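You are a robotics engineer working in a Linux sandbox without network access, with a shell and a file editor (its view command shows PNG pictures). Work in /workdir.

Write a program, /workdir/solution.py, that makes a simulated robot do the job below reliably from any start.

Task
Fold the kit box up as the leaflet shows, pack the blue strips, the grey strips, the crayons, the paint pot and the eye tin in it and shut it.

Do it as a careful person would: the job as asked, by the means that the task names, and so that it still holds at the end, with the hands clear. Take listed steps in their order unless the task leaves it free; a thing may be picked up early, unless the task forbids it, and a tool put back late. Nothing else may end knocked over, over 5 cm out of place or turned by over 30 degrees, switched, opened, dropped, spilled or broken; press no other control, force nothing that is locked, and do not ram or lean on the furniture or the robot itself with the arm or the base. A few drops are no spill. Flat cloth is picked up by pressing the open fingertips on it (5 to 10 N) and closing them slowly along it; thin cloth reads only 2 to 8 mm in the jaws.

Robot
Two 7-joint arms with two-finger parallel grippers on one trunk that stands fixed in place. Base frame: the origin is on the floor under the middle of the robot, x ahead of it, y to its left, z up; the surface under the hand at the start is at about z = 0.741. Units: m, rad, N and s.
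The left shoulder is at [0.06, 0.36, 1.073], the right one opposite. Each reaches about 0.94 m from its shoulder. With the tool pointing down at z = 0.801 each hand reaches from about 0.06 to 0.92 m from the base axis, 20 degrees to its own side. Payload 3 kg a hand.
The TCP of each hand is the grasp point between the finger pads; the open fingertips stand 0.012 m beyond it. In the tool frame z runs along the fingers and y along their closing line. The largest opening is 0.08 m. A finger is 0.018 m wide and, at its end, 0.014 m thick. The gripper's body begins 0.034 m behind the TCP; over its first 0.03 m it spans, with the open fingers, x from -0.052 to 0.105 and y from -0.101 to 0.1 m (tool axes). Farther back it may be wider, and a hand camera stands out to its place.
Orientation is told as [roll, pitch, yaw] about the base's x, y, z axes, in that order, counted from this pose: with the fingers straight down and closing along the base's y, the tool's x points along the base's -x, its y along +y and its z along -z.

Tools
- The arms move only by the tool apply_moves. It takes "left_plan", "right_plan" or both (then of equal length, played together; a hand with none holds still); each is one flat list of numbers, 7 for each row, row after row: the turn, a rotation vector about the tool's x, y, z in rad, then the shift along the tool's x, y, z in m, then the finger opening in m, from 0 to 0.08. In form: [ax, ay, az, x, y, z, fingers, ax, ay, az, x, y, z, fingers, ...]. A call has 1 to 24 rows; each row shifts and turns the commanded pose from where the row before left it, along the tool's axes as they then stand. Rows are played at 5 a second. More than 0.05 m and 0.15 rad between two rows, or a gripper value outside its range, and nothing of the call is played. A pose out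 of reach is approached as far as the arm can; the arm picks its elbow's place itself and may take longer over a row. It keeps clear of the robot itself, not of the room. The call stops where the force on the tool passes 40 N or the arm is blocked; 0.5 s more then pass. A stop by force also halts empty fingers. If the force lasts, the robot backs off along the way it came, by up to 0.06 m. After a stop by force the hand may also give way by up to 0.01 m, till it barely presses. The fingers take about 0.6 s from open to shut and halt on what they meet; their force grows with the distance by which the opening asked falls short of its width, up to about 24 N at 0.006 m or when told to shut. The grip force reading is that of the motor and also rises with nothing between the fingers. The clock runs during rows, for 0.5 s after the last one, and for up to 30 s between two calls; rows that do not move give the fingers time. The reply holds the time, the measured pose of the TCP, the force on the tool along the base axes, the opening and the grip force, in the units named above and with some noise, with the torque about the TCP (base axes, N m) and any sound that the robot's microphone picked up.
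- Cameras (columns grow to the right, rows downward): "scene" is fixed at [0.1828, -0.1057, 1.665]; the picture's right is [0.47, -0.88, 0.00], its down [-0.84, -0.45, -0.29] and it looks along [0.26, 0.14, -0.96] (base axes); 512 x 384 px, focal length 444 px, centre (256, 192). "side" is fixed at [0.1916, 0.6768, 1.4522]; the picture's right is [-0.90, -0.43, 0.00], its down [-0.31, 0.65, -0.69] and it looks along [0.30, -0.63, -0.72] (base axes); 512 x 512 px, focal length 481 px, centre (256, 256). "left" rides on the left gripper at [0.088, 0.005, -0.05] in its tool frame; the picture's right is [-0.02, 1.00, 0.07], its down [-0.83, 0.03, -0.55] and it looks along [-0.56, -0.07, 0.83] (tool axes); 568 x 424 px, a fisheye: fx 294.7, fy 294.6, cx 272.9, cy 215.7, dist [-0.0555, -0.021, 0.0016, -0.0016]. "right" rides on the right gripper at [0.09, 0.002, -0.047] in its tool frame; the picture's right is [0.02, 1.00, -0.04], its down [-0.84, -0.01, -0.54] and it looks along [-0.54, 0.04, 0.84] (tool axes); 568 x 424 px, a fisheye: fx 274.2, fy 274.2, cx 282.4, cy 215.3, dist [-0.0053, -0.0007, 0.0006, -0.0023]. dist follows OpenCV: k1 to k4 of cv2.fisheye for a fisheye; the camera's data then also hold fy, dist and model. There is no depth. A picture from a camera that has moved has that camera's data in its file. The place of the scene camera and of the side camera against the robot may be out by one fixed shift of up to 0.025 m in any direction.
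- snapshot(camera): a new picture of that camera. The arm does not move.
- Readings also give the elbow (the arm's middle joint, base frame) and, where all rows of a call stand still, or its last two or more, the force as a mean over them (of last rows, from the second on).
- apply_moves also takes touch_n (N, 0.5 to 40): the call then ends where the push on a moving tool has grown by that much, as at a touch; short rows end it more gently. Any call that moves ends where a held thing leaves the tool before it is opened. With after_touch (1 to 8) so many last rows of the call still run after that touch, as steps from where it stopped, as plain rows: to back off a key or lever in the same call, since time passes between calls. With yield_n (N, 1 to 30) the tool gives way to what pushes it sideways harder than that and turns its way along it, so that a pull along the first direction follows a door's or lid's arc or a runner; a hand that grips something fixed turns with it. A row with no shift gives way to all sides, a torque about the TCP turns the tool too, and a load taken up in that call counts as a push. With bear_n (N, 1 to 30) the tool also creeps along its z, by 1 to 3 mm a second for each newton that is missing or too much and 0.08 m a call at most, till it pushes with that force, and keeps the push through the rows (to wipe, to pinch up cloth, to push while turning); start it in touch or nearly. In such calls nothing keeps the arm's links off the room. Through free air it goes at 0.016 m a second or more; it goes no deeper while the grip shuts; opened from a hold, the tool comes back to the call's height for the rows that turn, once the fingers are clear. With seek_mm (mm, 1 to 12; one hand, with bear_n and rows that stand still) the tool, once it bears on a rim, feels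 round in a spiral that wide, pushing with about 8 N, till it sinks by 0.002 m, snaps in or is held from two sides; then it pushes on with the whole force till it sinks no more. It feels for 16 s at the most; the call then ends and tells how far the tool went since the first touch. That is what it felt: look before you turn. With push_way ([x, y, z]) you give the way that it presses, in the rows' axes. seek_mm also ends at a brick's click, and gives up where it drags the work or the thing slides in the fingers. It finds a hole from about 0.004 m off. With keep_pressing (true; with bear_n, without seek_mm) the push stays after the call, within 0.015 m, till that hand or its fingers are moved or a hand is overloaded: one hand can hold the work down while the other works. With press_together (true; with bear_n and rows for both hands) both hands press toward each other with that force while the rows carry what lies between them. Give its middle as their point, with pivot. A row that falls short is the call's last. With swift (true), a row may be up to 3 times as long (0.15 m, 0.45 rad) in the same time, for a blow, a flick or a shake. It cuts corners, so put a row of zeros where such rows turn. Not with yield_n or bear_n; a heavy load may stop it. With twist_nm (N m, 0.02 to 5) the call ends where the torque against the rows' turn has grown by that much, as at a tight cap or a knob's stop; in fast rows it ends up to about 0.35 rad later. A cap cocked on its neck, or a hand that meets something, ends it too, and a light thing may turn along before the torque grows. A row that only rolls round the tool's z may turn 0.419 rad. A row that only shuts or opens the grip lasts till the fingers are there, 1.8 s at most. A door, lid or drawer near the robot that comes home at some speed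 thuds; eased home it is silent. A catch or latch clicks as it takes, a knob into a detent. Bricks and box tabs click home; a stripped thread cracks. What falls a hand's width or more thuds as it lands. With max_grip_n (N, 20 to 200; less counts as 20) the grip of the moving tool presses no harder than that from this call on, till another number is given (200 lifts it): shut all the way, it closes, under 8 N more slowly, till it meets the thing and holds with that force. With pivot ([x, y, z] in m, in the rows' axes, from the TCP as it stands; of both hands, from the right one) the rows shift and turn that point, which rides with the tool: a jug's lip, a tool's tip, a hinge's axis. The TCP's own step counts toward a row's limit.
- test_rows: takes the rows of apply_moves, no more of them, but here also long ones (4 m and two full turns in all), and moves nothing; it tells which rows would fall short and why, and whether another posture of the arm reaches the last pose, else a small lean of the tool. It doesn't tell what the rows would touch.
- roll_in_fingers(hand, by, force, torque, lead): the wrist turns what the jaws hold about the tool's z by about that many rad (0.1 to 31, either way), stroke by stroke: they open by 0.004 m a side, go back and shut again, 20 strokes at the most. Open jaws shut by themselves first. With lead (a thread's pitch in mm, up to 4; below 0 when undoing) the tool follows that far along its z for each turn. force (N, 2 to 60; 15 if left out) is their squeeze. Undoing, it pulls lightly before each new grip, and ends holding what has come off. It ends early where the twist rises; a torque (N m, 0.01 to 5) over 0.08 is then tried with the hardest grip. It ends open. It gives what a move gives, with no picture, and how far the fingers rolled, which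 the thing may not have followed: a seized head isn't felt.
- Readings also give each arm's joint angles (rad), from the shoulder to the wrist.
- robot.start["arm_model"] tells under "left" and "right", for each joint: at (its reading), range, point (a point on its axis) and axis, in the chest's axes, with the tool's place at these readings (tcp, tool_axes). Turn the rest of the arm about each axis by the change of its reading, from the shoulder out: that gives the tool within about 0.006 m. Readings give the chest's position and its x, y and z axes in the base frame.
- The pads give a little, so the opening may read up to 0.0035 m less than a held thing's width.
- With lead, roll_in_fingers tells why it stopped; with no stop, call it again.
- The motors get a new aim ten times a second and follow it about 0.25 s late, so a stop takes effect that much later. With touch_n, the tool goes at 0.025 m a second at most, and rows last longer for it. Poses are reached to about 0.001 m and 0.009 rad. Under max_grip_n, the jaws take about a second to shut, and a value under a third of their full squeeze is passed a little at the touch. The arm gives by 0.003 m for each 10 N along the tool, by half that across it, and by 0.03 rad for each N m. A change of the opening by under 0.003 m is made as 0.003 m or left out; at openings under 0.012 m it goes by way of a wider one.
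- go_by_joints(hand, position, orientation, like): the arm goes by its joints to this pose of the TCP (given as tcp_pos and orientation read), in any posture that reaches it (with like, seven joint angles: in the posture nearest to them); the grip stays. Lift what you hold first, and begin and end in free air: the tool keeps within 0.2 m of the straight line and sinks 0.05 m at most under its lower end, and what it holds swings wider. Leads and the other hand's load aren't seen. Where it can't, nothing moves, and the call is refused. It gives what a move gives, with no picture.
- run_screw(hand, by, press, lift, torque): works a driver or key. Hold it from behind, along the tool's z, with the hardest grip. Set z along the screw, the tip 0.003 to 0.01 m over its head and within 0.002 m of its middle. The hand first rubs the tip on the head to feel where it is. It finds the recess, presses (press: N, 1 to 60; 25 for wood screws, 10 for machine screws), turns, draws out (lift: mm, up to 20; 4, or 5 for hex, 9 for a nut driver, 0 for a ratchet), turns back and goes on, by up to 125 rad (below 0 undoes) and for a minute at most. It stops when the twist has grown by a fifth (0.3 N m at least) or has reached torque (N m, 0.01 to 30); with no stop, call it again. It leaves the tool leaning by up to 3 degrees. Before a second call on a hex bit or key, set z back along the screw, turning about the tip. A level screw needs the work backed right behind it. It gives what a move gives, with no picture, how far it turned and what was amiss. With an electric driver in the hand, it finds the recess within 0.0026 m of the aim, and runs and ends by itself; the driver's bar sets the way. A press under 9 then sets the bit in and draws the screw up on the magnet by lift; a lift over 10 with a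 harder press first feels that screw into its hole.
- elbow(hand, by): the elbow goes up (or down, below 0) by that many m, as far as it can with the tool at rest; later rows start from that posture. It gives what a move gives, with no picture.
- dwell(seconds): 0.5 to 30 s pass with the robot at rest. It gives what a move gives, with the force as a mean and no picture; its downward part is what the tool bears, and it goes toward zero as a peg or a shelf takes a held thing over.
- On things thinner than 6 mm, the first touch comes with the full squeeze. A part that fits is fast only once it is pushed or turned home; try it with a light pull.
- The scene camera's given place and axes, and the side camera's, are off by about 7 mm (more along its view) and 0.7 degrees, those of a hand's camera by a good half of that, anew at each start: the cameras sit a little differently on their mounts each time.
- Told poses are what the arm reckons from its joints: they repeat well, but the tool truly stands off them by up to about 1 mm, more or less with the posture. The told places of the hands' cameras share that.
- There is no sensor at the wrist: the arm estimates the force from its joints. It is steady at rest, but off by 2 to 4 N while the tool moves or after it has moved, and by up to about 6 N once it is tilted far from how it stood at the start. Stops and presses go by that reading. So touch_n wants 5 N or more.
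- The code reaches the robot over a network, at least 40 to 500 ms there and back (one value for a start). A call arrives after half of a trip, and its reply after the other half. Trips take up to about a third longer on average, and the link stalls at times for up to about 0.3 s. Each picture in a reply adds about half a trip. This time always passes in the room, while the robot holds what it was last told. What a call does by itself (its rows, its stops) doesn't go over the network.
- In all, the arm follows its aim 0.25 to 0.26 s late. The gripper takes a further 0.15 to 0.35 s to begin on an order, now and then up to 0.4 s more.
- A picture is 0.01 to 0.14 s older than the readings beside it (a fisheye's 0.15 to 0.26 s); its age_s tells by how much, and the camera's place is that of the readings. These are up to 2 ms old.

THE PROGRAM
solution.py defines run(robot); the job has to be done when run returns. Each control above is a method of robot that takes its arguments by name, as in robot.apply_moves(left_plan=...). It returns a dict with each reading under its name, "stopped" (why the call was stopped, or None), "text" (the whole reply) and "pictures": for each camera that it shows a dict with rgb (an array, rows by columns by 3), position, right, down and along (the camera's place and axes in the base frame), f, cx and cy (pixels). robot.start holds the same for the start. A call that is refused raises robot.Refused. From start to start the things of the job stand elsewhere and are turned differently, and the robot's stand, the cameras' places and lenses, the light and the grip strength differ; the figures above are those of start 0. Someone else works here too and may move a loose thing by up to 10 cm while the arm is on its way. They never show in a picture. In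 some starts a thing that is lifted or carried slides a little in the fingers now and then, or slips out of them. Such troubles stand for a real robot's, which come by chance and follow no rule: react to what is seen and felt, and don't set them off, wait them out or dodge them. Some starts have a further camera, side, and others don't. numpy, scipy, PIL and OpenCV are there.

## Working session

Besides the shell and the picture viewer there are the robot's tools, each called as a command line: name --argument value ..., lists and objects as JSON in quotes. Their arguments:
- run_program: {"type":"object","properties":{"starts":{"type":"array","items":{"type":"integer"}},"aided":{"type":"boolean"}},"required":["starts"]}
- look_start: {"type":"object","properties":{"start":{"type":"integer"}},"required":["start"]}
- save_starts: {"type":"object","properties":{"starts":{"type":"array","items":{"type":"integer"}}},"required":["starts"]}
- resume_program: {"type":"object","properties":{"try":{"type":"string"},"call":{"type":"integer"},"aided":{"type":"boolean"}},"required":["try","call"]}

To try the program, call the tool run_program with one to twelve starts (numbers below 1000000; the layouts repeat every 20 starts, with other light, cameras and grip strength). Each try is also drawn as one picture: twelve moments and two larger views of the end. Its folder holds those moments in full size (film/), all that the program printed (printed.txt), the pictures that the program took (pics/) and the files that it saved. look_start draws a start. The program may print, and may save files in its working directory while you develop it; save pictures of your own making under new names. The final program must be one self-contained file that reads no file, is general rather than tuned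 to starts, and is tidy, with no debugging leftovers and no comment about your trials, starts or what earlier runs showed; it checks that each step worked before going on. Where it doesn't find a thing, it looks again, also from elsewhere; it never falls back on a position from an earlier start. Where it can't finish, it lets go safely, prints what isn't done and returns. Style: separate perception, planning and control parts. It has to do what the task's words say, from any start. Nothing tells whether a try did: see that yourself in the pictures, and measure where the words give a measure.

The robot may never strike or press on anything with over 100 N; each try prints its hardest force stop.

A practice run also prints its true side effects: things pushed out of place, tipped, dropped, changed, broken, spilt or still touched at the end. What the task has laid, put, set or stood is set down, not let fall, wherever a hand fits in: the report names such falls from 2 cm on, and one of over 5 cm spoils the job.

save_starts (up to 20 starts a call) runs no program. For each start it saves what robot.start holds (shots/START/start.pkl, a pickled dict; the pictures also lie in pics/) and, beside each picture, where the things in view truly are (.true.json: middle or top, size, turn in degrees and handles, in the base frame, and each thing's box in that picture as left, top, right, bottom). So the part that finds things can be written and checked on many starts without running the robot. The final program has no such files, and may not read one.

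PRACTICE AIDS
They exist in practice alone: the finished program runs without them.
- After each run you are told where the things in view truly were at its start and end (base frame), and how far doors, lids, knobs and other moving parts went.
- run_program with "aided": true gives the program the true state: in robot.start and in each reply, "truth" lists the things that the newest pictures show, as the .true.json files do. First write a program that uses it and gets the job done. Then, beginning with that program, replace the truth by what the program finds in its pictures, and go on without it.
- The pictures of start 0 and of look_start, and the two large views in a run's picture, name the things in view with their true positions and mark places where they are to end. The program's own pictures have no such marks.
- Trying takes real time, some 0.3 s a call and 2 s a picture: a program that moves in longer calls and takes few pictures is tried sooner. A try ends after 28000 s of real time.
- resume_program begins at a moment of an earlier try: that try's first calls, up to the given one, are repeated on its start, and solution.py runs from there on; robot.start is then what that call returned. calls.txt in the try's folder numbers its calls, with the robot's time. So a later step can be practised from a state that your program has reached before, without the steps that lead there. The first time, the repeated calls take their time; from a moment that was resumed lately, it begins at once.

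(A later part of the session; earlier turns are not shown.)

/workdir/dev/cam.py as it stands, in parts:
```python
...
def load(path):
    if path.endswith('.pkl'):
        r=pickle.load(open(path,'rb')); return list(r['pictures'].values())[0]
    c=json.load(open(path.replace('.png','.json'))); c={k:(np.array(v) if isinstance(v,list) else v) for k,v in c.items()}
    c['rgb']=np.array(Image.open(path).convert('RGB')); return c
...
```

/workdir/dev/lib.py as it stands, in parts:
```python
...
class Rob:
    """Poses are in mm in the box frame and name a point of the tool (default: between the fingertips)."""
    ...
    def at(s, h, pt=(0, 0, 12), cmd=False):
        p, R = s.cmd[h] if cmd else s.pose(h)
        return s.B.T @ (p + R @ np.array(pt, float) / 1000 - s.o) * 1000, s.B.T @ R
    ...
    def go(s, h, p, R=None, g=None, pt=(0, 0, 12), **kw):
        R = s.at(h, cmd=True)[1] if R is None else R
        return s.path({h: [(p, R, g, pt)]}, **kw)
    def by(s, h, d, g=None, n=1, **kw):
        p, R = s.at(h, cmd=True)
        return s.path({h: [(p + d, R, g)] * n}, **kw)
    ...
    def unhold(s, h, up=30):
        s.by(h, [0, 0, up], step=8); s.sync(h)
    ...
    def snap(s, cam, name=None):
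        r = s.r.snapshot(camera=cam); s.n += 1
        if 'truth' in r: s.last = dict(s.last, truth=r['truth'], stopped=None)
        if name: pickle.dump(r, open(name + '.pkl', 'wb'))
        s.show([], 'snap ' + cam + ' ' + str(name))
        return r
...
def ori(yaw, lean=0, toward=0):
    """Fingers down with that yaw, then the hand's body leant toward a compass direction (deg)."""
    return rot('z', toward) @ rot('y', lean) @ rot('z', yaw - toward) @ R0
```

View /workdir/dev/a.png

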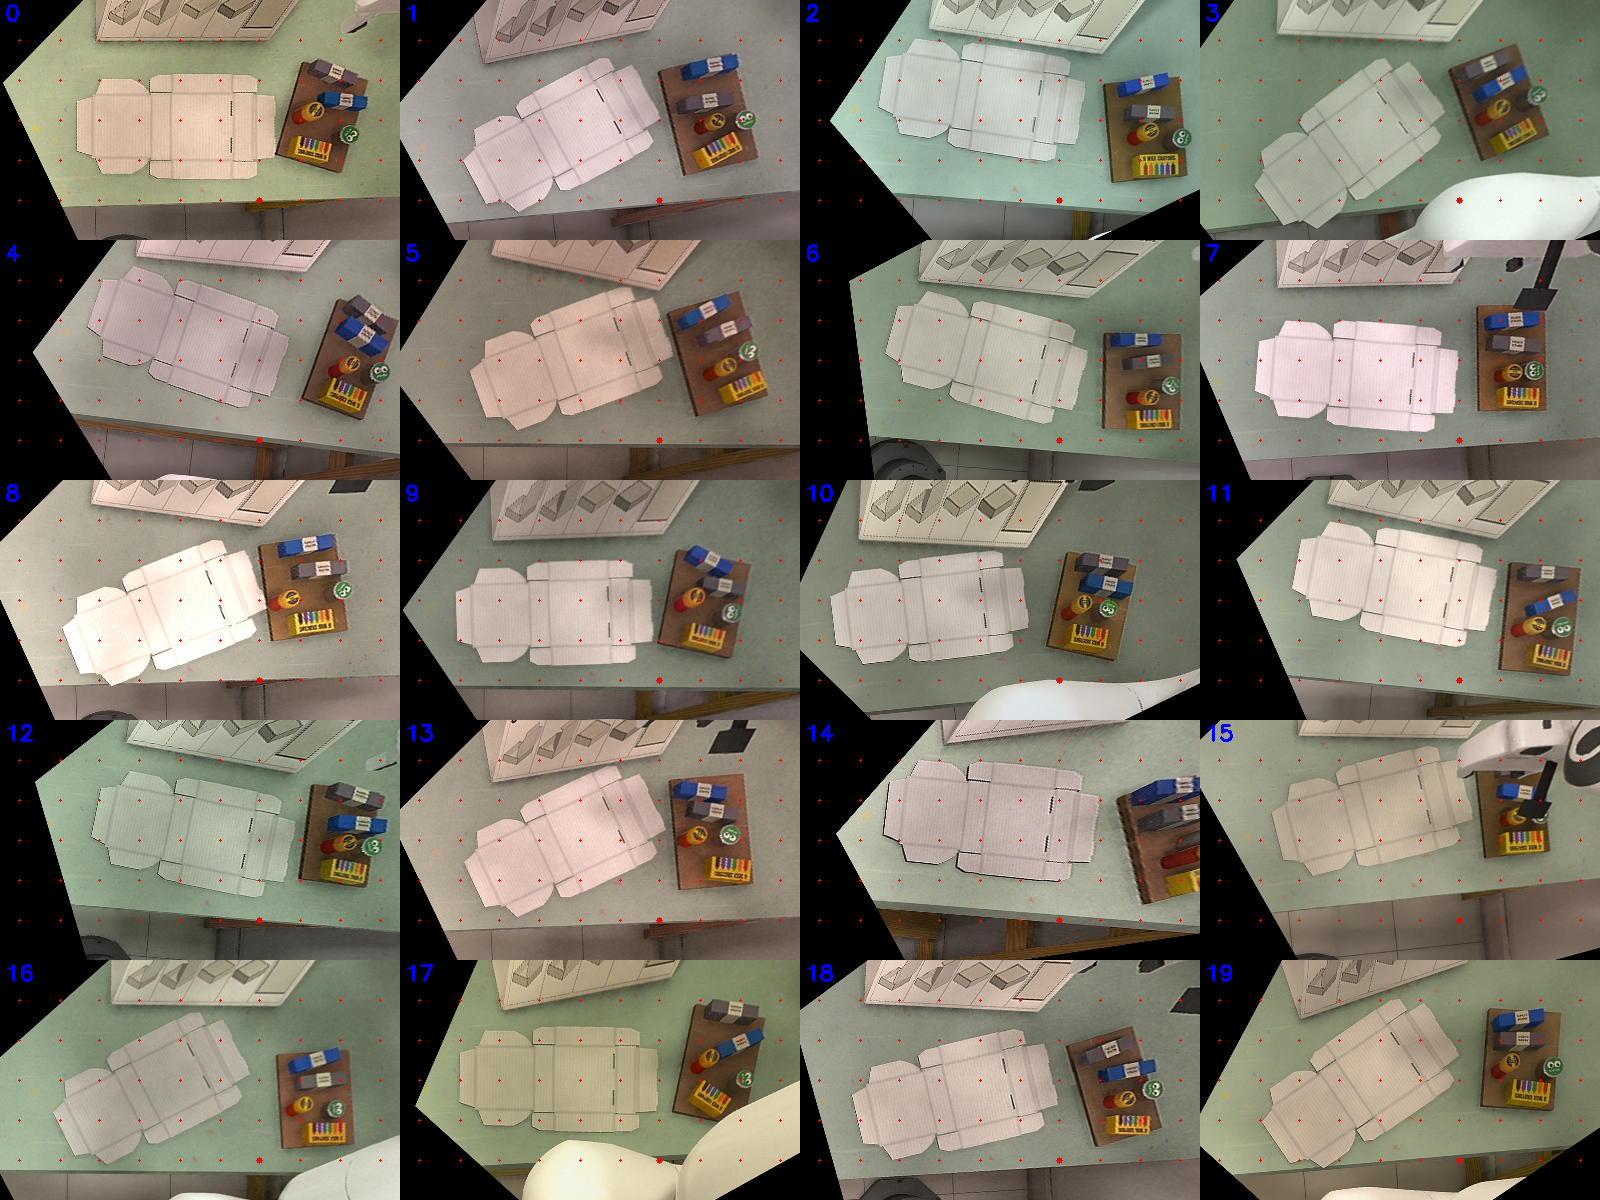

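```bash
cd /workdir && ls && cat dev/lib.py && cat dev/cam.py && ls dev runs
```

```text
dev
lastlog
pics
runs
shots
solution.py
start0
import numpy as np, cv2, pickle, os, time
from scipy.spatial.transform import Rotation as Rot, Slerp
np.set_printoptions(suppress=True, linewidth=200)
D = np.pi / 180
R0 = np.diag([-1.0, 1.0, -1.0])
def rpy(r, p, y):
    return Rot.from_euler('xyz', [r, p, y]).as_matrix() @ R0
def rot(ax, deg):
    return Rot.from_euler(ax, deg, degrees=True).as_matrix()
LOG = open('log.txt', 'w', buffering=1)
def log(*a): print(*a, file=LOG)
H = ('left', 'right')
class Rob:
    """Poses are in mm in the box frame and name a point of the tool (default: between the fingertips)."""
    def __init__(s, robot, o, yaw):
        s.r = robot; s.last = robot.start; s.n = 0
        s.o = np.array(o, float); s.B = rot('z', yaw)
        s.cmd = {h: s.pose(h) for h in H}
        s.grip = {h: float(np.clip(s.last[h + '_grip_width'], 0, 0.08)) for h in H}
        for h in H:
            if s.grip[h] < 0.0035: s.grip[h] = 0.0
    def pose(s, h):
        return np.array(s.last[h + '_tcp_pos'], float), rpy(*s.last[h + '_orientation'])
    def world(s, p, R, pt=(0, 0, 12)):
        Rw = s.B @ R
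        return s.o + s.B @ np.array(p, float) / 1000 - Rw @ np.array(pt, float) / 1000, Rw
    def at(s, h, pt=(0, 0, 12), cmd=False):
        p, R = s.cmd[h] if cmd else s.pose(h)
        return s.B.T @ (p + R @ np.array(pt, float) / 1000 - s.o) * 1000, s.B.T @ R
    def angles(s):
        return {''.join(w[0] for w in t['name'].split()[2:]): t['now'] for t in s.last.get('truth', []) if 'now' in t}
    def show(s, hs, tag=''):
        out = [f'#{s.n} {tag}']
        for h in hs:
            p, R = s.at(h); c, C = s.at(h, cmd=True)
            e = np.linalg.norm(Rot.from_matrix(R @ C.T).as_rotvec()) / D
            out.append(f"{h[0]} {p.round(1)} F{(s.B.T @ np.array(s.last[h + '_force'])).round(1)} g{s.last[h + '_grip_width'] * 1000:.1f}" + (f' ERR{(p - c).round(1)} {e:.1f}' if np.linalg.norm(p - c) > 1.5 or e > 1 else ''))
        a = {k: v for k, v in s.angles().items() if abs(v) > 2.5}
        out.append(' '.join(f'{k}={v:.0f}' for k, v in sorted(a.items())))
        for t in s.last.get('truth', []):
            if t['name'] == 'kit box':
                bx = f"box{(s.B.T @ (np.array(t['centre']) - s.o) * 1000).round(0)} y{t['yaw']:.0f} t{t['tilt']}"
                if bx != getattr(s, 'bx', ''): out.append(bx)
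                s.bx = bx
        if s.last['stopped']: out.append('STOP ' + str(s.last['stopped']).replace('the force on the tool changed by as much as was asked','touch').split('; the commanded pose now lies on the row')[0])
        for k in s.last:
            if 'sound' in k or 'hear' in k or 'note' in k: out.append(f'{k}: {s.last[k]}')
        log(' | '.join(out))
    def path(s, ways, step=30, turn=7, tag='', **kw):
        """ways: {hand: [(p, R[, g[, pt]]), ...]} of equal length."""
        hs = list(ways); rows = {h: [] for h in hs}; cur = {h: s.cmd[h] for h in hs}; g = dict(s.grip)
        for i in range(len(ways[hs[0]])):
            tg = {}; n = 1
            for h in hs:
                w = ways[h][i]
                tg[h] = s.world(w[0], w[1], *w[3:])
                if len(w) > 2 and w[2] is not None: g[h] = w[2] / 1000
                rv = Rot.from_matrix(cur[h][1].T @ tg[h][1]).as_rotvec()
                n = max(n, int(np.ceil(np.linalg.norm(tg[h][0] - cur[h][0]) * 1000 / step - 1e-6)), int(np.ceil(np.linalg.norm(rv) / D / turn - 1e-6)))
            for h in hs:
                p0, Rc = cur[h]; rv = Rot.from_matrix(Rc.T @ tg[h][1]).as_rotvec() / n
                for k in range(n):
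                    rows[h].append(list(rv) + list(Rc.T @ (tg[h][0] - p0) / n) + [g[h]])
                    Rc = Rc @ Rot.from_rotvec(rv).as_matrix()
                cur[h] = tg[h]
        for i in range(0, len(rows[hs[0]]), 24):
            s.last = s.r.apply_moves(**{h + '_plan': [float(x) for r in rows[h][i:i + 24] for x in r] for h in hs}, **kw); s.n += 1
            if s.last['stopped']: break
        for h in hs:
            s.grip[h] = g[h]
            s.cmd[h] = s.pose(h) if s.last['stopped'] or 'bear_n' in kw or 'yield_n' in kw else cur[h]
        s.show(hs, tag)
        return s.last
    def go(s, h, p, R=None, g=None, pt=(0, 0, 12), **kw):
        R = s.at(h, cmd=True)[1] if R is None else R
        return s.path({h: [(p, R, g, pt)]}, **kw)
    def by(s, h, d, g=None, n=1, **kw):
        p, R = s.at(h, cmd=True)
        return s.path({h: [(p + d, R, g)] * n}, **kw)
    def sync(s, h):
        s.cmd[h] = s.pose(h)
    def hold(s, h, n=26):
        s.by(h, [0, 0, -11], step=0.8, touch_n=6)
        s.by(h, [0, 0, 0], n=6, bear_n=n, keep_pressing=True, push_way=[float(x) for x in -s.cmd[h][1][2]])
    def unhold(s, h, up=30):
        s.by(h, [0, 0, up], step=8); s.sync(h)
    def truebox(s):
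        for t in s.last.get('truth', []):
            if t['name'] == 'kit box':
                s.o[:2] = t['centre'][:2]; yaw = t['yaw']
        P = {t['name']: np.array(t['pivot'][:2]) for t in s.last['truth'] if 'pivot' in t}
        a = [P[k] for k in ('kit box front wall',) if k in P]; c = [P[k] for k in ('kit box back wall',) if k in P]
        if a and c: d = c[0] - a[0]; yaw = (yaw + np.arctan2(-d[0], d[1]) / D) / 2
        s.B = rot('z', yaw); log('frame', s.o, round(yaw, 1))
    def snap(s, cam, name=None):
        r = s.r.snapshot(camera=cam); s.n += 1
        if 'truth' in r: s.last = dict(s.last, truth=r['truth'], stopped=None)
        if name: pickle.dump(r, open(name + '.pkl', 'wb'))
        s.show([], 'snap ' + cam + ' ' + str(name))
        return r
    def dwell(s, t, hs=()):
        s.last = s.r.dwell(seconds=t); s.n += 1; s.show(hs, 'dwell')
def ori(yaw, lean=0, toward=0):
    """Fingers down with that yaw, then the hand's body leant toward a compass direction (deg)."""
    return rot('z', toward) @ rot('y', lean) @ rot('z', yaw - toward) @ R0
import numpy as np, cv2, json, pickle
from PIL import Image
def load(path):
    if path.endswith('.pkl'):
        r=pickle.load(open(path,'rb')); return list(r['pictures'].values())[0]
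    c=json.load(open(path.replace('.png','.json'))); c={k:(np.array(v) if isinstance(v,list) else v) for k,v in c.items()}
    c['rgb']=np.array(Image.open(path).convert('RGB')); return c
def project(c,P):
    P=np.asarray(P,float); d=P-c['position']
    x,y,z=d@c['right'],d@c['down'],d@c['along']
    if c.get('model')=='fisheye':
        r=np.hypot(x,y)+1e-12; th=np.arctan2(r,z); k=c['dist']; t2=th*th
        td=th*(1+t2*(k[0]+t2*(k[1]+t2*(k[2]+t2*k[3])))); td=np.where(th>1.35,10,td)
        return np.stack([c['cx']+c['f']*td*x/r,c['cy']+c['fy']*td*y/r],-1)
    return np.stack([c['cx']+c['f']*x/z,c['cy']+c['f']*y/z],-1)
def ray(c,uv):
    uv=np.asarray(uv,float); x=(uv[...,0]-c['cx'])/c['f']; y=(uv[...,1]-c['cy'])/c.get('fy',c['f'])
    if c.get('model')=='fisheye':
        td=np.hypot(x,y)+1e-12; th=td.copy(); k=c['dist']
        for _ in range(20):
            t2=th*th; th=td/(1+t2*(k[0]+t2*(k[1]+t2*(k[2]+t2*k[3]))))
        x,y,z=np.sin(th)*x/td,np.sin(th)*y/td,np.cos(th)
    else: z=np.ones_like(x)
    d=x[...,None]*c['right']+y[...,None]*c['down']+z[...,None]*c['along']
    return d/np.linalg.norm(d,axis=-1,keepdims=True)
def rect(c,o,eu,ev,w,h,res):
    u=(np.arange(int(w/res))+.5)*res-w/2; v=(np.arange(int(h/res))+.5)*res-h/2
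    P=np.array(o)+u[None,:,None]*np.array(eu)+v[:,None,None]*np.array(ev)
    m=project(c,P).astype(np.float32)-0.5
    return cv2.remap(c['rgb'],m[...,0],m[...,1],cv2.INTER_CUBIC)
def save(p,im): Image.fromarray(im).save(p)
dev:
a.png
all_left.png
all_right.png
all_scene.png
all_side.png
b.png
c.png
cam.py
e1.py
e2.py
e3.py
e4.py
lib.py

runs:
002_start0
003_start0
004_start0
005_start0
006_start0
007_start0
008_start0
009_start0
010_start0
011_start0
012_start0
013_start0
014_start0
015_start0
016_start0
017_start0
```

View /workdir/start0/pics/000_scene.png

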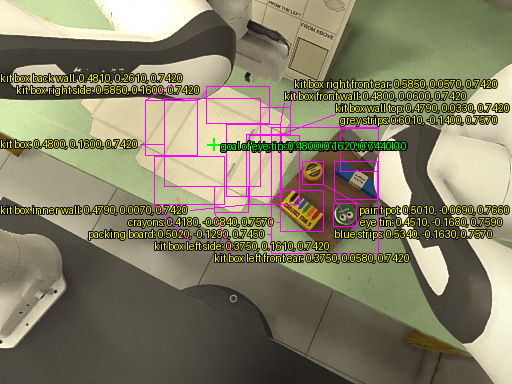

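View /workdir/start0/pics/000_side.png

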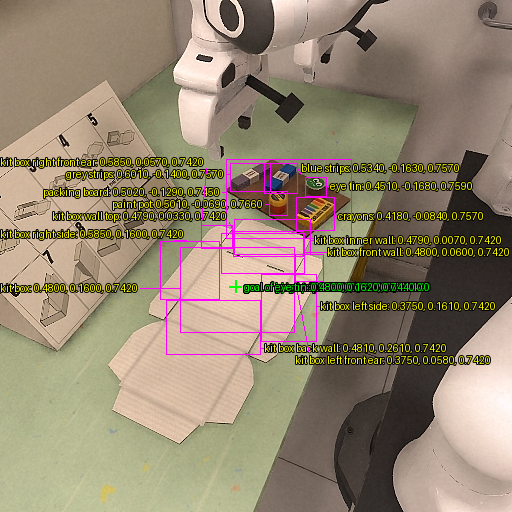

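```bash
cd /workdir
cat > dev/e5.py <<'E'
def run(robot):
    r = Rob(robot, (0.4803, 0.1604, 0.7413), -0.4)
    L, Rr = 'left', 'right'
    r.go(L, (0, 55, 60), ori(0), 80)
    r.go(L, (0, 55, 9), ori(0), 80)
    r.by(L, [0, 0, -11], step=0.8, touch_n=6)
    r.by(L, [0, 0, 0], n=4, bear_n=10)
    p, R = r.at(L)
    r.go(L, p + (0, 70, 0), ori(0), step=4, bear_n=10)
    r.snap('side')
    p, R = r.at(L)
    r.go(L, p + (-20, 0, 0), ori(35), step=4, turn=2, bear_n=10)
    r.snap('side')
    r.unhold(L)
    r.snap('side')
E
cat dev/lib.py dev/e5.py > solution.py
```

```text
(no output)
```

run_program --starts '[0]' --aided true

```text
start 0: the program ran to its end; ended at 19 s after 10 calls; force stops 0; side effects: none; picture: runs/018_start0/film.png
truly, at the start (base frame, m): kit box middle [0.48, 0.16, 0.742], turned 0.0 degrees; blue strips middle [0.534, -0.163, 0.757], turned 83.0 degrees; kit box inside top [0.48, 0.162, 0.744], turned 0.0 degrees; grey strips middle [0.601, -0.14, 0.757], turned 68.0 degrees; crayons middle [0.418, -0.084, 0.757], turned 76.0 degrees; paint pot middle [0.501, -0.069, 0.766], turned 143.0 degrees; eye tin middle [0.451, -0.168, 0.759], turned 137.0 degrees; packing board middle [0.502, -0.129, 0.745], turned -106.0 degrees; kit box front wall middle [0.48, 0.06, 0.742], turned to -0.0 degrees (shut 90.0, open 0.0); kit box wall top middle [0.479, 0.033, 0.742], turned to -0.0 degrees (shut 90.0, open 0.0); kit box right side middle [0.585, 0.16, 0.742], turned to 0.0 degrees (shut 90.0, open 0.0); kit box right front ear middle [0.585, 0.057, 0.742], turned to -0.0 degrees (shut 90.0, open 0.0); kit box inner wall middle [0.479, 0.007, 0.742], turned to 0.0 degrees (shut 90.0, open 0.0); kit box left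 side middle [0.375, 0.161, 0.742], turned to 0.0 degrees (shut 90.0, open 0.0); kit box back wall middle [0.481, 0.261, 0.742], turned to -0.0 degrees (shut 90.0, open 0.0); kit box left front ear middle [0.375, 0.058, 0.742], turned to -0.0 degrees (shut 90.0, open 0.0)
truly, at the end (base frame, m): kit box middle [0.478, 0.2, 0.742], turned 6.0 degrees; blue strips middle [0.534, -0.163, 0.757], turned 83.0 degrees; kit box inside top [0.478, 0.202, 0.744], turned 6.0 degrees; grey strips middle [0.601, -0.14, 0.757], turned 68.0 degrees; crayons middle [0.418, -0.084, 0.757], turned 76.0 degrees; paint pot middle [0.501, -0.069, 0.766], turned 143.0 degrees; eye tin middle [0.451, -0.168, 0.759], turned 137.0 degrees; kit box back wall middle [0.467, 0.3, 0.742], turned to -0.0 degrees (shut 90.0, open 0.0); kit box left back ear middle [0.363, 0.288, 0.742], turned to 0.0 degrees (shut 90.0, open 0.0); kit box lid middle [0.458, 0.394, 0.742], turned to 0.0 degrees (shut 90.0, open 0.0); kit box right back ear middle [0.572, 0.31, 0.742], turned to 0.0 degrees (shut 90.0, open 0.0); kit box left side middle [0.373, 0.189, 0.742], turned to 0.0 degrees (shut 90.0, open 0.0); kit box left lid wing middle [0.363, 0.388, 0.742], turned to 0.0 degrees (shut 90.0, open 0.0); kit box right side middle [0.582, 0.211, 0.742], turned to 0.0 degrees (shut 90.0, open 0.0); kit box right lid wing middle [0.552, 0.407, 0.742], turned to 0.0 degrees (shut 90.0, open 0.0); kit box front wall middle [0.488, 0.1, 0.742], turned to 0.0 degrees (shut 90.0, open 0.0)
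truly, parts that move: kit box front wall turns from 90 (shut) to 0 (open) degrees: -0 at the start, -0 to -0 on the way, 0 at the end; kit box wall top turns from 90 (shut) to 0 (open) degrees: -0 at the start, -0 to -0 on the way, -0 at the end; kit box right side turns from 90 (shut) to 0 (open) degrees: 0 at the start, 0 to 0 on the way, 0 at the end; kit box right front ear turns from 90 (shut) to 0 (open) degrees: -0 at the start, -0 to -0 on the way, -0 at the end; kit box inner wall turns from 90 (shut) to 0 (open) degrees: 0 at the start, 0 to 0 on the way, 0 at the end; kit box left side turns from 90 (shut) to 0 (open) degrees: 0 at the start, 0 to 0 on the way, 0 at the end; kit box back wall turns from 90 (shut) to 0 (open) degrees: -0 at the start, -0 to -0 on the way, -0 at the end; kit box left front ear turns from 90 (shut) to 0 (open) degrees: -0 at the start, -0 to -0 on the way, -0 at the end
```

```bash
cd /workdir && ./lastlog
```

```text
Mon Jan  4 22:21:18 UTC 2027
/workdir/runs/018_start0
#1 | l [0.4 55.4 60.1] F[1.1 -0.5 1.5] g80 | box[0 0 1.] y0 t0
#2 | l [0.2 54.9 9.1] F[0.4 0.1 0.3] g80 | 
#3 | l [0.4 55.3 3.1] F[1.6 0.1 0.4] g80 | STOP stopped in row 13 (left hand): touch
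#4 | l [0.5 55.3 3.] F[-2 1.4 10.7] g80 | 
#5 | l [1.1 123.9 3.1] F[1 -4.9 9.4] g80 | box[2 42 1.] y0 t0
#6 snap side None | 
#7 | l [-17.7 125.2 3.] F[3.9 1.8 10.8] g80 | box[-3 40 1.] y6 t0
#8 snap side None | 
#9 | l [-19.6 125.8 28.1] F[-0.1 1.9 0.4] g80 ERR[-1.9 0.6 -4.9] 0.4 | 
#10 snap side None | 
```

```bash
cd /workdir && cat > dev/e5.py <<'E'
def run(robot):
    r = Rob(robot, (0.4803, 0.1604, 0.7413), -0.4)
    L, Rr = 'left', 'right'
    r.by(L, [0, 0, 0], n=4, bear_n=25)
    p, R = r.at(L)
    r.go(L, p + (0, 40, 0), ori(0), step=2, bear_n=25)
    r.go(L, p + (0, 0, 0), ori(0), step=8, bear_n=25)
    r.by(L, [0, 0, 0], n=4, bear_n=5)
    r.go(L, p + (0, 40, 0), ori(0), step=2, bear_n=5)
    r.by(L, [0, 0, 0], n=4, bear_n=15)
    r.go(L, p + (0, 70, 0), ori(0), step=2, bear_n=15)
    p, R = r.at(L)
    r.go(L, p + (0, 0, 0), ori(35), step=4, turn=2, bear_n=25)
    r.unhold(L)
E
cat dev/lib.py dev/e5.py > solution.py
```

```text
(no output)
```

resume_program --try "018_start0" --call 3 --aided true

```text
start 0: the program ran to its end; ended at 29 s after 9 calls; force stops 1, the hardest at 40 N; side effects: none; picture: runs/019_start0/film.png
truly, at the start (base frame, m): kit box middle [0.48, 0.16, 0.742], turned 0.0 degrees; blue strips middle [0.534, -0.163, 0.757], turned 83.0 degrees; kit box inside top [0.48, 0.162, 0.744], turned 0.0 degrees; grey strips middle [0.601, -0.14, 0.757], turned 68.0 degrees; crayons middle [0.418, -0.084, 0.757], turned 76.0 degrees; paint pot middle [0.501, -0.069, 0.766], turned 143.0 degrees; eye tin middle [0.451, -0.168, 0.759], turned 137.0 degrees; packing board middle [0.502, -0.129, 0.745], turned -106.0 degrees; kit box front wall middle [0.48, 0.06, 0.742], turned to -0.0 degrees (shut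 90.0, open 0.0); kit box wall top middle [0.479, 0.033, 0.742], turned to -0.0 degrees (shut 90.0, open 0.0); kit box right side middle [0.585, 0.16, 0.742], turned to 0.0 degrees (shut 90.0, open 0.0); kit box right front ear middle [0.585, 0.057, 0.742], turned to -0.0 degrees (shut 90.0, open 0.0); kit box inner wall middle [0.479, 0.007, 0.742], turned to 0.0 degrees (shut 90.0, open 0.0); kit box left side middle [0.375, 0.161, 0.742], turned to 0.0 degrees (shut 90.0, open 0.0); kit box back wall middle [0.481, 0.261, 0.742], turned to -0.0 degrees (shut 90.0, open 0.0); kit box left front ear middle [0.375, 0.058, 0.742], turned to -0.0 degrees (shut 90.0, open 0.0)
truly, at the end (base frame, m): kit box middle [0.49, 0.203, 0.742], turned 6.0 degrees; blue strips middle [0.534, -0.163, 0.757], turned 83.0 degrees; kit box inside top [0.49, 0.204, 0.744], turned 6.0 degrees; grey strips middle [0.601, -0.14, 0.757], turned 68.0 degrees; crayons middle [0.418, -0.084, 0.757], turned 76.0 degrees; paint pot middle [0.501, -0.069, 0.766], turned 143.0 degrees; eye tin middle [0.451, -0.168, 0.759], turned 137.0 degrees; kit box back wall middle [0.479, 0.302, 0.742], turned to -0.0 degrees (shut 90.0, open 0.0); kit box left back ear middle [0.375, 0.291, 0.742], turned to 0.0 degrees (shut 90.0, open 0.0); kit box right back ear middle [0.584, 0.313, 0.742], turned to 0.0 degrees (shut 90.0, open 0.0); kit box lid middle [0.469, 0.397, 0.742], turned to -0.0 degrees (shut 90.0, open 0.0); kit box left side middle [0.385, 0.192, 0.742], turned to 0.0 degrees (shut 90.0, open 0.0); kit box right side middle [0.594, 0.214, 0.742], turned to 0.0 degrees (shut 90.0, open 0.0); kit box left lid wing middle [0.374, 0.39, 0.742], turned to 0.1 degrees (shut 90.0, open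 0.0); kit box right lid wing middle [0.563, 0.41, 0.742], turned to 0.1 degrees (shut 90.0, open 0.0); kit box front wall middle [0.5, 0.103, 0.742], turned to 0.0 degrees (shut 90.0, open 0.0)
truly, parts that move: kit box front wall turns from 90 (shut) to 0 (open) degrees: -0 at the start, -0 to -0 on the way, 0 at the end; kit box wall top turns from 90 (shut) to 0 (open) degrees: -0 at the start, -0 to -0 on the way, -0 at the end; kit box right side turns from 90 (shut) to 0 (open) degrees: 0 at the start, 0 to 0 on the way, 0 at the end; kit box right front ear turns from 90 (shut) to 0 (open) degrees: -0 at the start, -0 to -0 on the way, -0 at the end; kit box inner wall turns from 90 (shut) to 0 (open) degrees: 0 at the start, 0 to 0 on the way, 0 at the end; kit box left side turns from 90 (shut) to 0 (open) degrees: 0 at the start, 0 to 0 on the way, 0 at the end; kit box back wall turns from 90 (shut) to 0 (open) degrees: -0 at the start, -0 to -0 on the way, -0 at the end; kit box left front ear turns from 90 (shut) to 0 (open) degrees: -0 at the start, -0 to -0 on the way, -0 at the end
```

```bash
cd /workdir && ./lastlog
```

```text
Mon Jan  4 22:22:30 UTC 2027
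/workdir/runs/019_start0
#1 | l [0.7 55.3 2.8] F[-5.9 2.7 23.9] g80 | box[0 0 1.] y0 t0
#2 | l [2.2 64.1 3.2] F[0.3 -0.8 1.1] g80 | box[2 8 1.] y0 t0 | STOP stopped in row 9 (left hand): the force on the tool passed its limit at 40 N (the readings are from after the stop); the commanded pose is now the measured one
#3 | l [3.8 57.5 2.9] F[-0.3 8.5 20.4] g80 | box[4 3 1.] y0 t0
#4 | l [2.2 55.3 3.] F[2.4 1.2 5.4] g80 | box[2 1 1.] y0 t0
#5 | l [-1.2 95 2.9] F[0.8 -0.4 4.] g79.6 | box[0 24 1.] y0 t0
#6 | l [-1.2 95 2.7] F[-2 1.5 14.9] g79.6 | 
#7 | l [1.8 123.7 2.9] F[-0.3 -5.1 14.4] g79.6 | box[3 43 1.] y0 t0
#8 | l [2.8 124.7 2.9] F[0.2 0.3 25.1] g79.6 | box[10 42 1.] y6 t0
#9 | l [0.1 125.8 22.2] F[-0.2 -0.5 -1.1] g80 ERR[-2.7 1.1 -10.7] 1.2 | box[9 43 1.] y6 t0
```

```bash
cd /workdir
python3 - <<'E'
import json,glob,pickle,numpy as np
for s in range(20):
    T={}
    for f in glob.glob(f'shots/{s}/pics/*.true.json'):
        d=json.load(open(f)); d=d if isinstance(d,list) else d.get('things',d)
        for t in d: T[t['name']]=t
    b=T['kit box']; p=T['packing board']; l=T.get('box leaflet')
    st=pickle.load(open(f'shots/{s}/start.pkl','rb'))
    print(s,b['centre'],b['yaw'],'| board',p['centre'][:2],p['yaw'],p['size'][:2],'| leaf',l and (l['centre'][:2],l['yaw']),'| L',np.round(st['left_tcp_pos'],2),'R',np.round(st['right_tcp_pos'],2))
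print(T['kit box'],T['kit box left side'],T['box leaflet'] if 'box leaflet' in T else '')
E
```

```text
0 [0.48, 0.16, 0.742] 0.0 | board [0.502, -0.129] -106.0 [0.162, 0.234] | leaf None | L [0.5  0.12 1.04] R [ 0.5  -0.25  1.  ]
1 [0.488, 0.204, 0.744] 28.0 | board [0.513, -0.101] -76.0 [0.182, 0.267] | leaf ([0.774, 0.265], -78.0) | L [0.58 0.29 1.03] R [ 0.56 -0.23  1.04]
2 [0.527, 0.152, 0.751] -10.0 | board [0.455, -0.174] -85.0 [0.176, 0.237] | leaf ([0.766, 0.12], -99.0) | L [0.61 0.2  1.07] R [ 0.51 -0.27  1.06]
3 [0.448, 0.242, 0.751] 37.0 | board [0.514, -0.073] -69.0 [0.17, 0.237] | leaf ([0.765, 0.255], -92.0) | L [0.51 0.27 1.06] R [ 0.55 -0.16  1.01]
4 [0.528, 0.122, 0.742] -19.0 | board [0.489, -0.218] -110.0 [0.158, 0.258] | leaf None | L [0.53 0.17 1.08] R [ 0.54 -0.31  0.98]
5 [0.512, 0.174, 0.733] 20.0 | board [0.505, -0.122] -73.0 [0.176, 0.264] | leaf None | L [0.54 0.25 0.98] R [ 0.59 -0.24  0.97]
6 [0.492, 0.129, 0.733] -15.0 | board [0.445, -0.19] -91.0 [0.183, 0.236] | leaf ([0.766, 0.141], -96.0) | L [0.57 0.12 1.04] R [ 0.5  -0.32  0.99]
7 [0.462, 0.212, 0.747] -4.0 | board [0.508, -0.097] -89.0 [0.161, 0.255] | leaf ([0.776, 0.261], -88.0) | L [0.54 0.23 1.04] R [ 0.63 -0.17  1.04]Traceback (most recent call last):
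  File "<stdin>", line 7, in <module>
KeyError: 'packing board'
```

```bash
cd /workdir && cat > dev/lay.py <<'E'
import json,glob,pickle,numpy as np
def truth(s):
    T={}
    for f in glob.glob(f'/workdir/shots/{s}/pics/*.true.json'):
        d=json.load(open(f)); d=d if isinstance(d,list) else d.get('things',d)
        for t in d: T[t['name']]=t
    return T
def start(s): return pickle.load(open(f'/workdir/shots/{s}/start.pkl','rb'))
E
cd dev; python3 - <<'E'
from lay import *
for s in range(8,20):
    T=truth(s);b=T['kit box']; p=T.get('packing board'); l=T.get('box leaflet')
    print(s,b['centre'],b['yaw'],'| board',p and (p['centre'][:2],p['yaw'],p['size'][:2]),'| leaf',l and (l['centre'][:2],l['yaw']))
T=truth(1);print(T['kit box'],T['kit box left side'],T['box leaflet'])
E
```

```text
8 [0.477, 0.191, 0.742] 21.0 | board None | leaf ([0.79, 0.209], -98.0)
9 [0.469, 0.206, 0.736] 2.0 | board None | leaf ([0.75, 0.218], -87.0)
10 [0.49, 0.268, 0.733] 7.0 | board None | leaf ([0.741, 0.296], -92.0)
11 [0.522, 0.119, 0.748] -11.0 | board None | leaf ([0.775, 0.121], -102.0)
12 [0.501, 0.116, 0.74] -11.0 | board None | leaf None
13 [0.513, 0.2, 0.746] 25.0 | board None | leaf ([0.763, 0.244], -80.0)
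14 [0.513, 0.161, 0.747] -6.0 | board None | leaf None
15 [0.577, 0.155, 0.738] 14.0 | board None | leaf None
16 [0.501, 0.221, 0.736] 27.0 | board ([0.446, -0.131], -87.0, [0.177, 0.234]) | leaf ([0.778, 0.164], -91.0)
17 [0.482, 0.195, 0.748] -1.0 | board ([0.513, -0.13], -102.0, [0.172, 0.267]) | leaf None
18 [0.461, 0.216, 0.749] 13.0 | board ([0.468, -0.106], -74.0, [0.16, 0.256]) | leaf ([0.757, 0.283], -93.0)
19 [0.498, 0.215, 0.749] 34.0 | board ([0.521, -0.118], -94.0, [0.17, 0.231]) | leaf ([0.779, 0.24], -72.0)Traceback (most recent call last):
  File "<stdin>", line 5, in <module>
KeyError: 'kit box left side'
```

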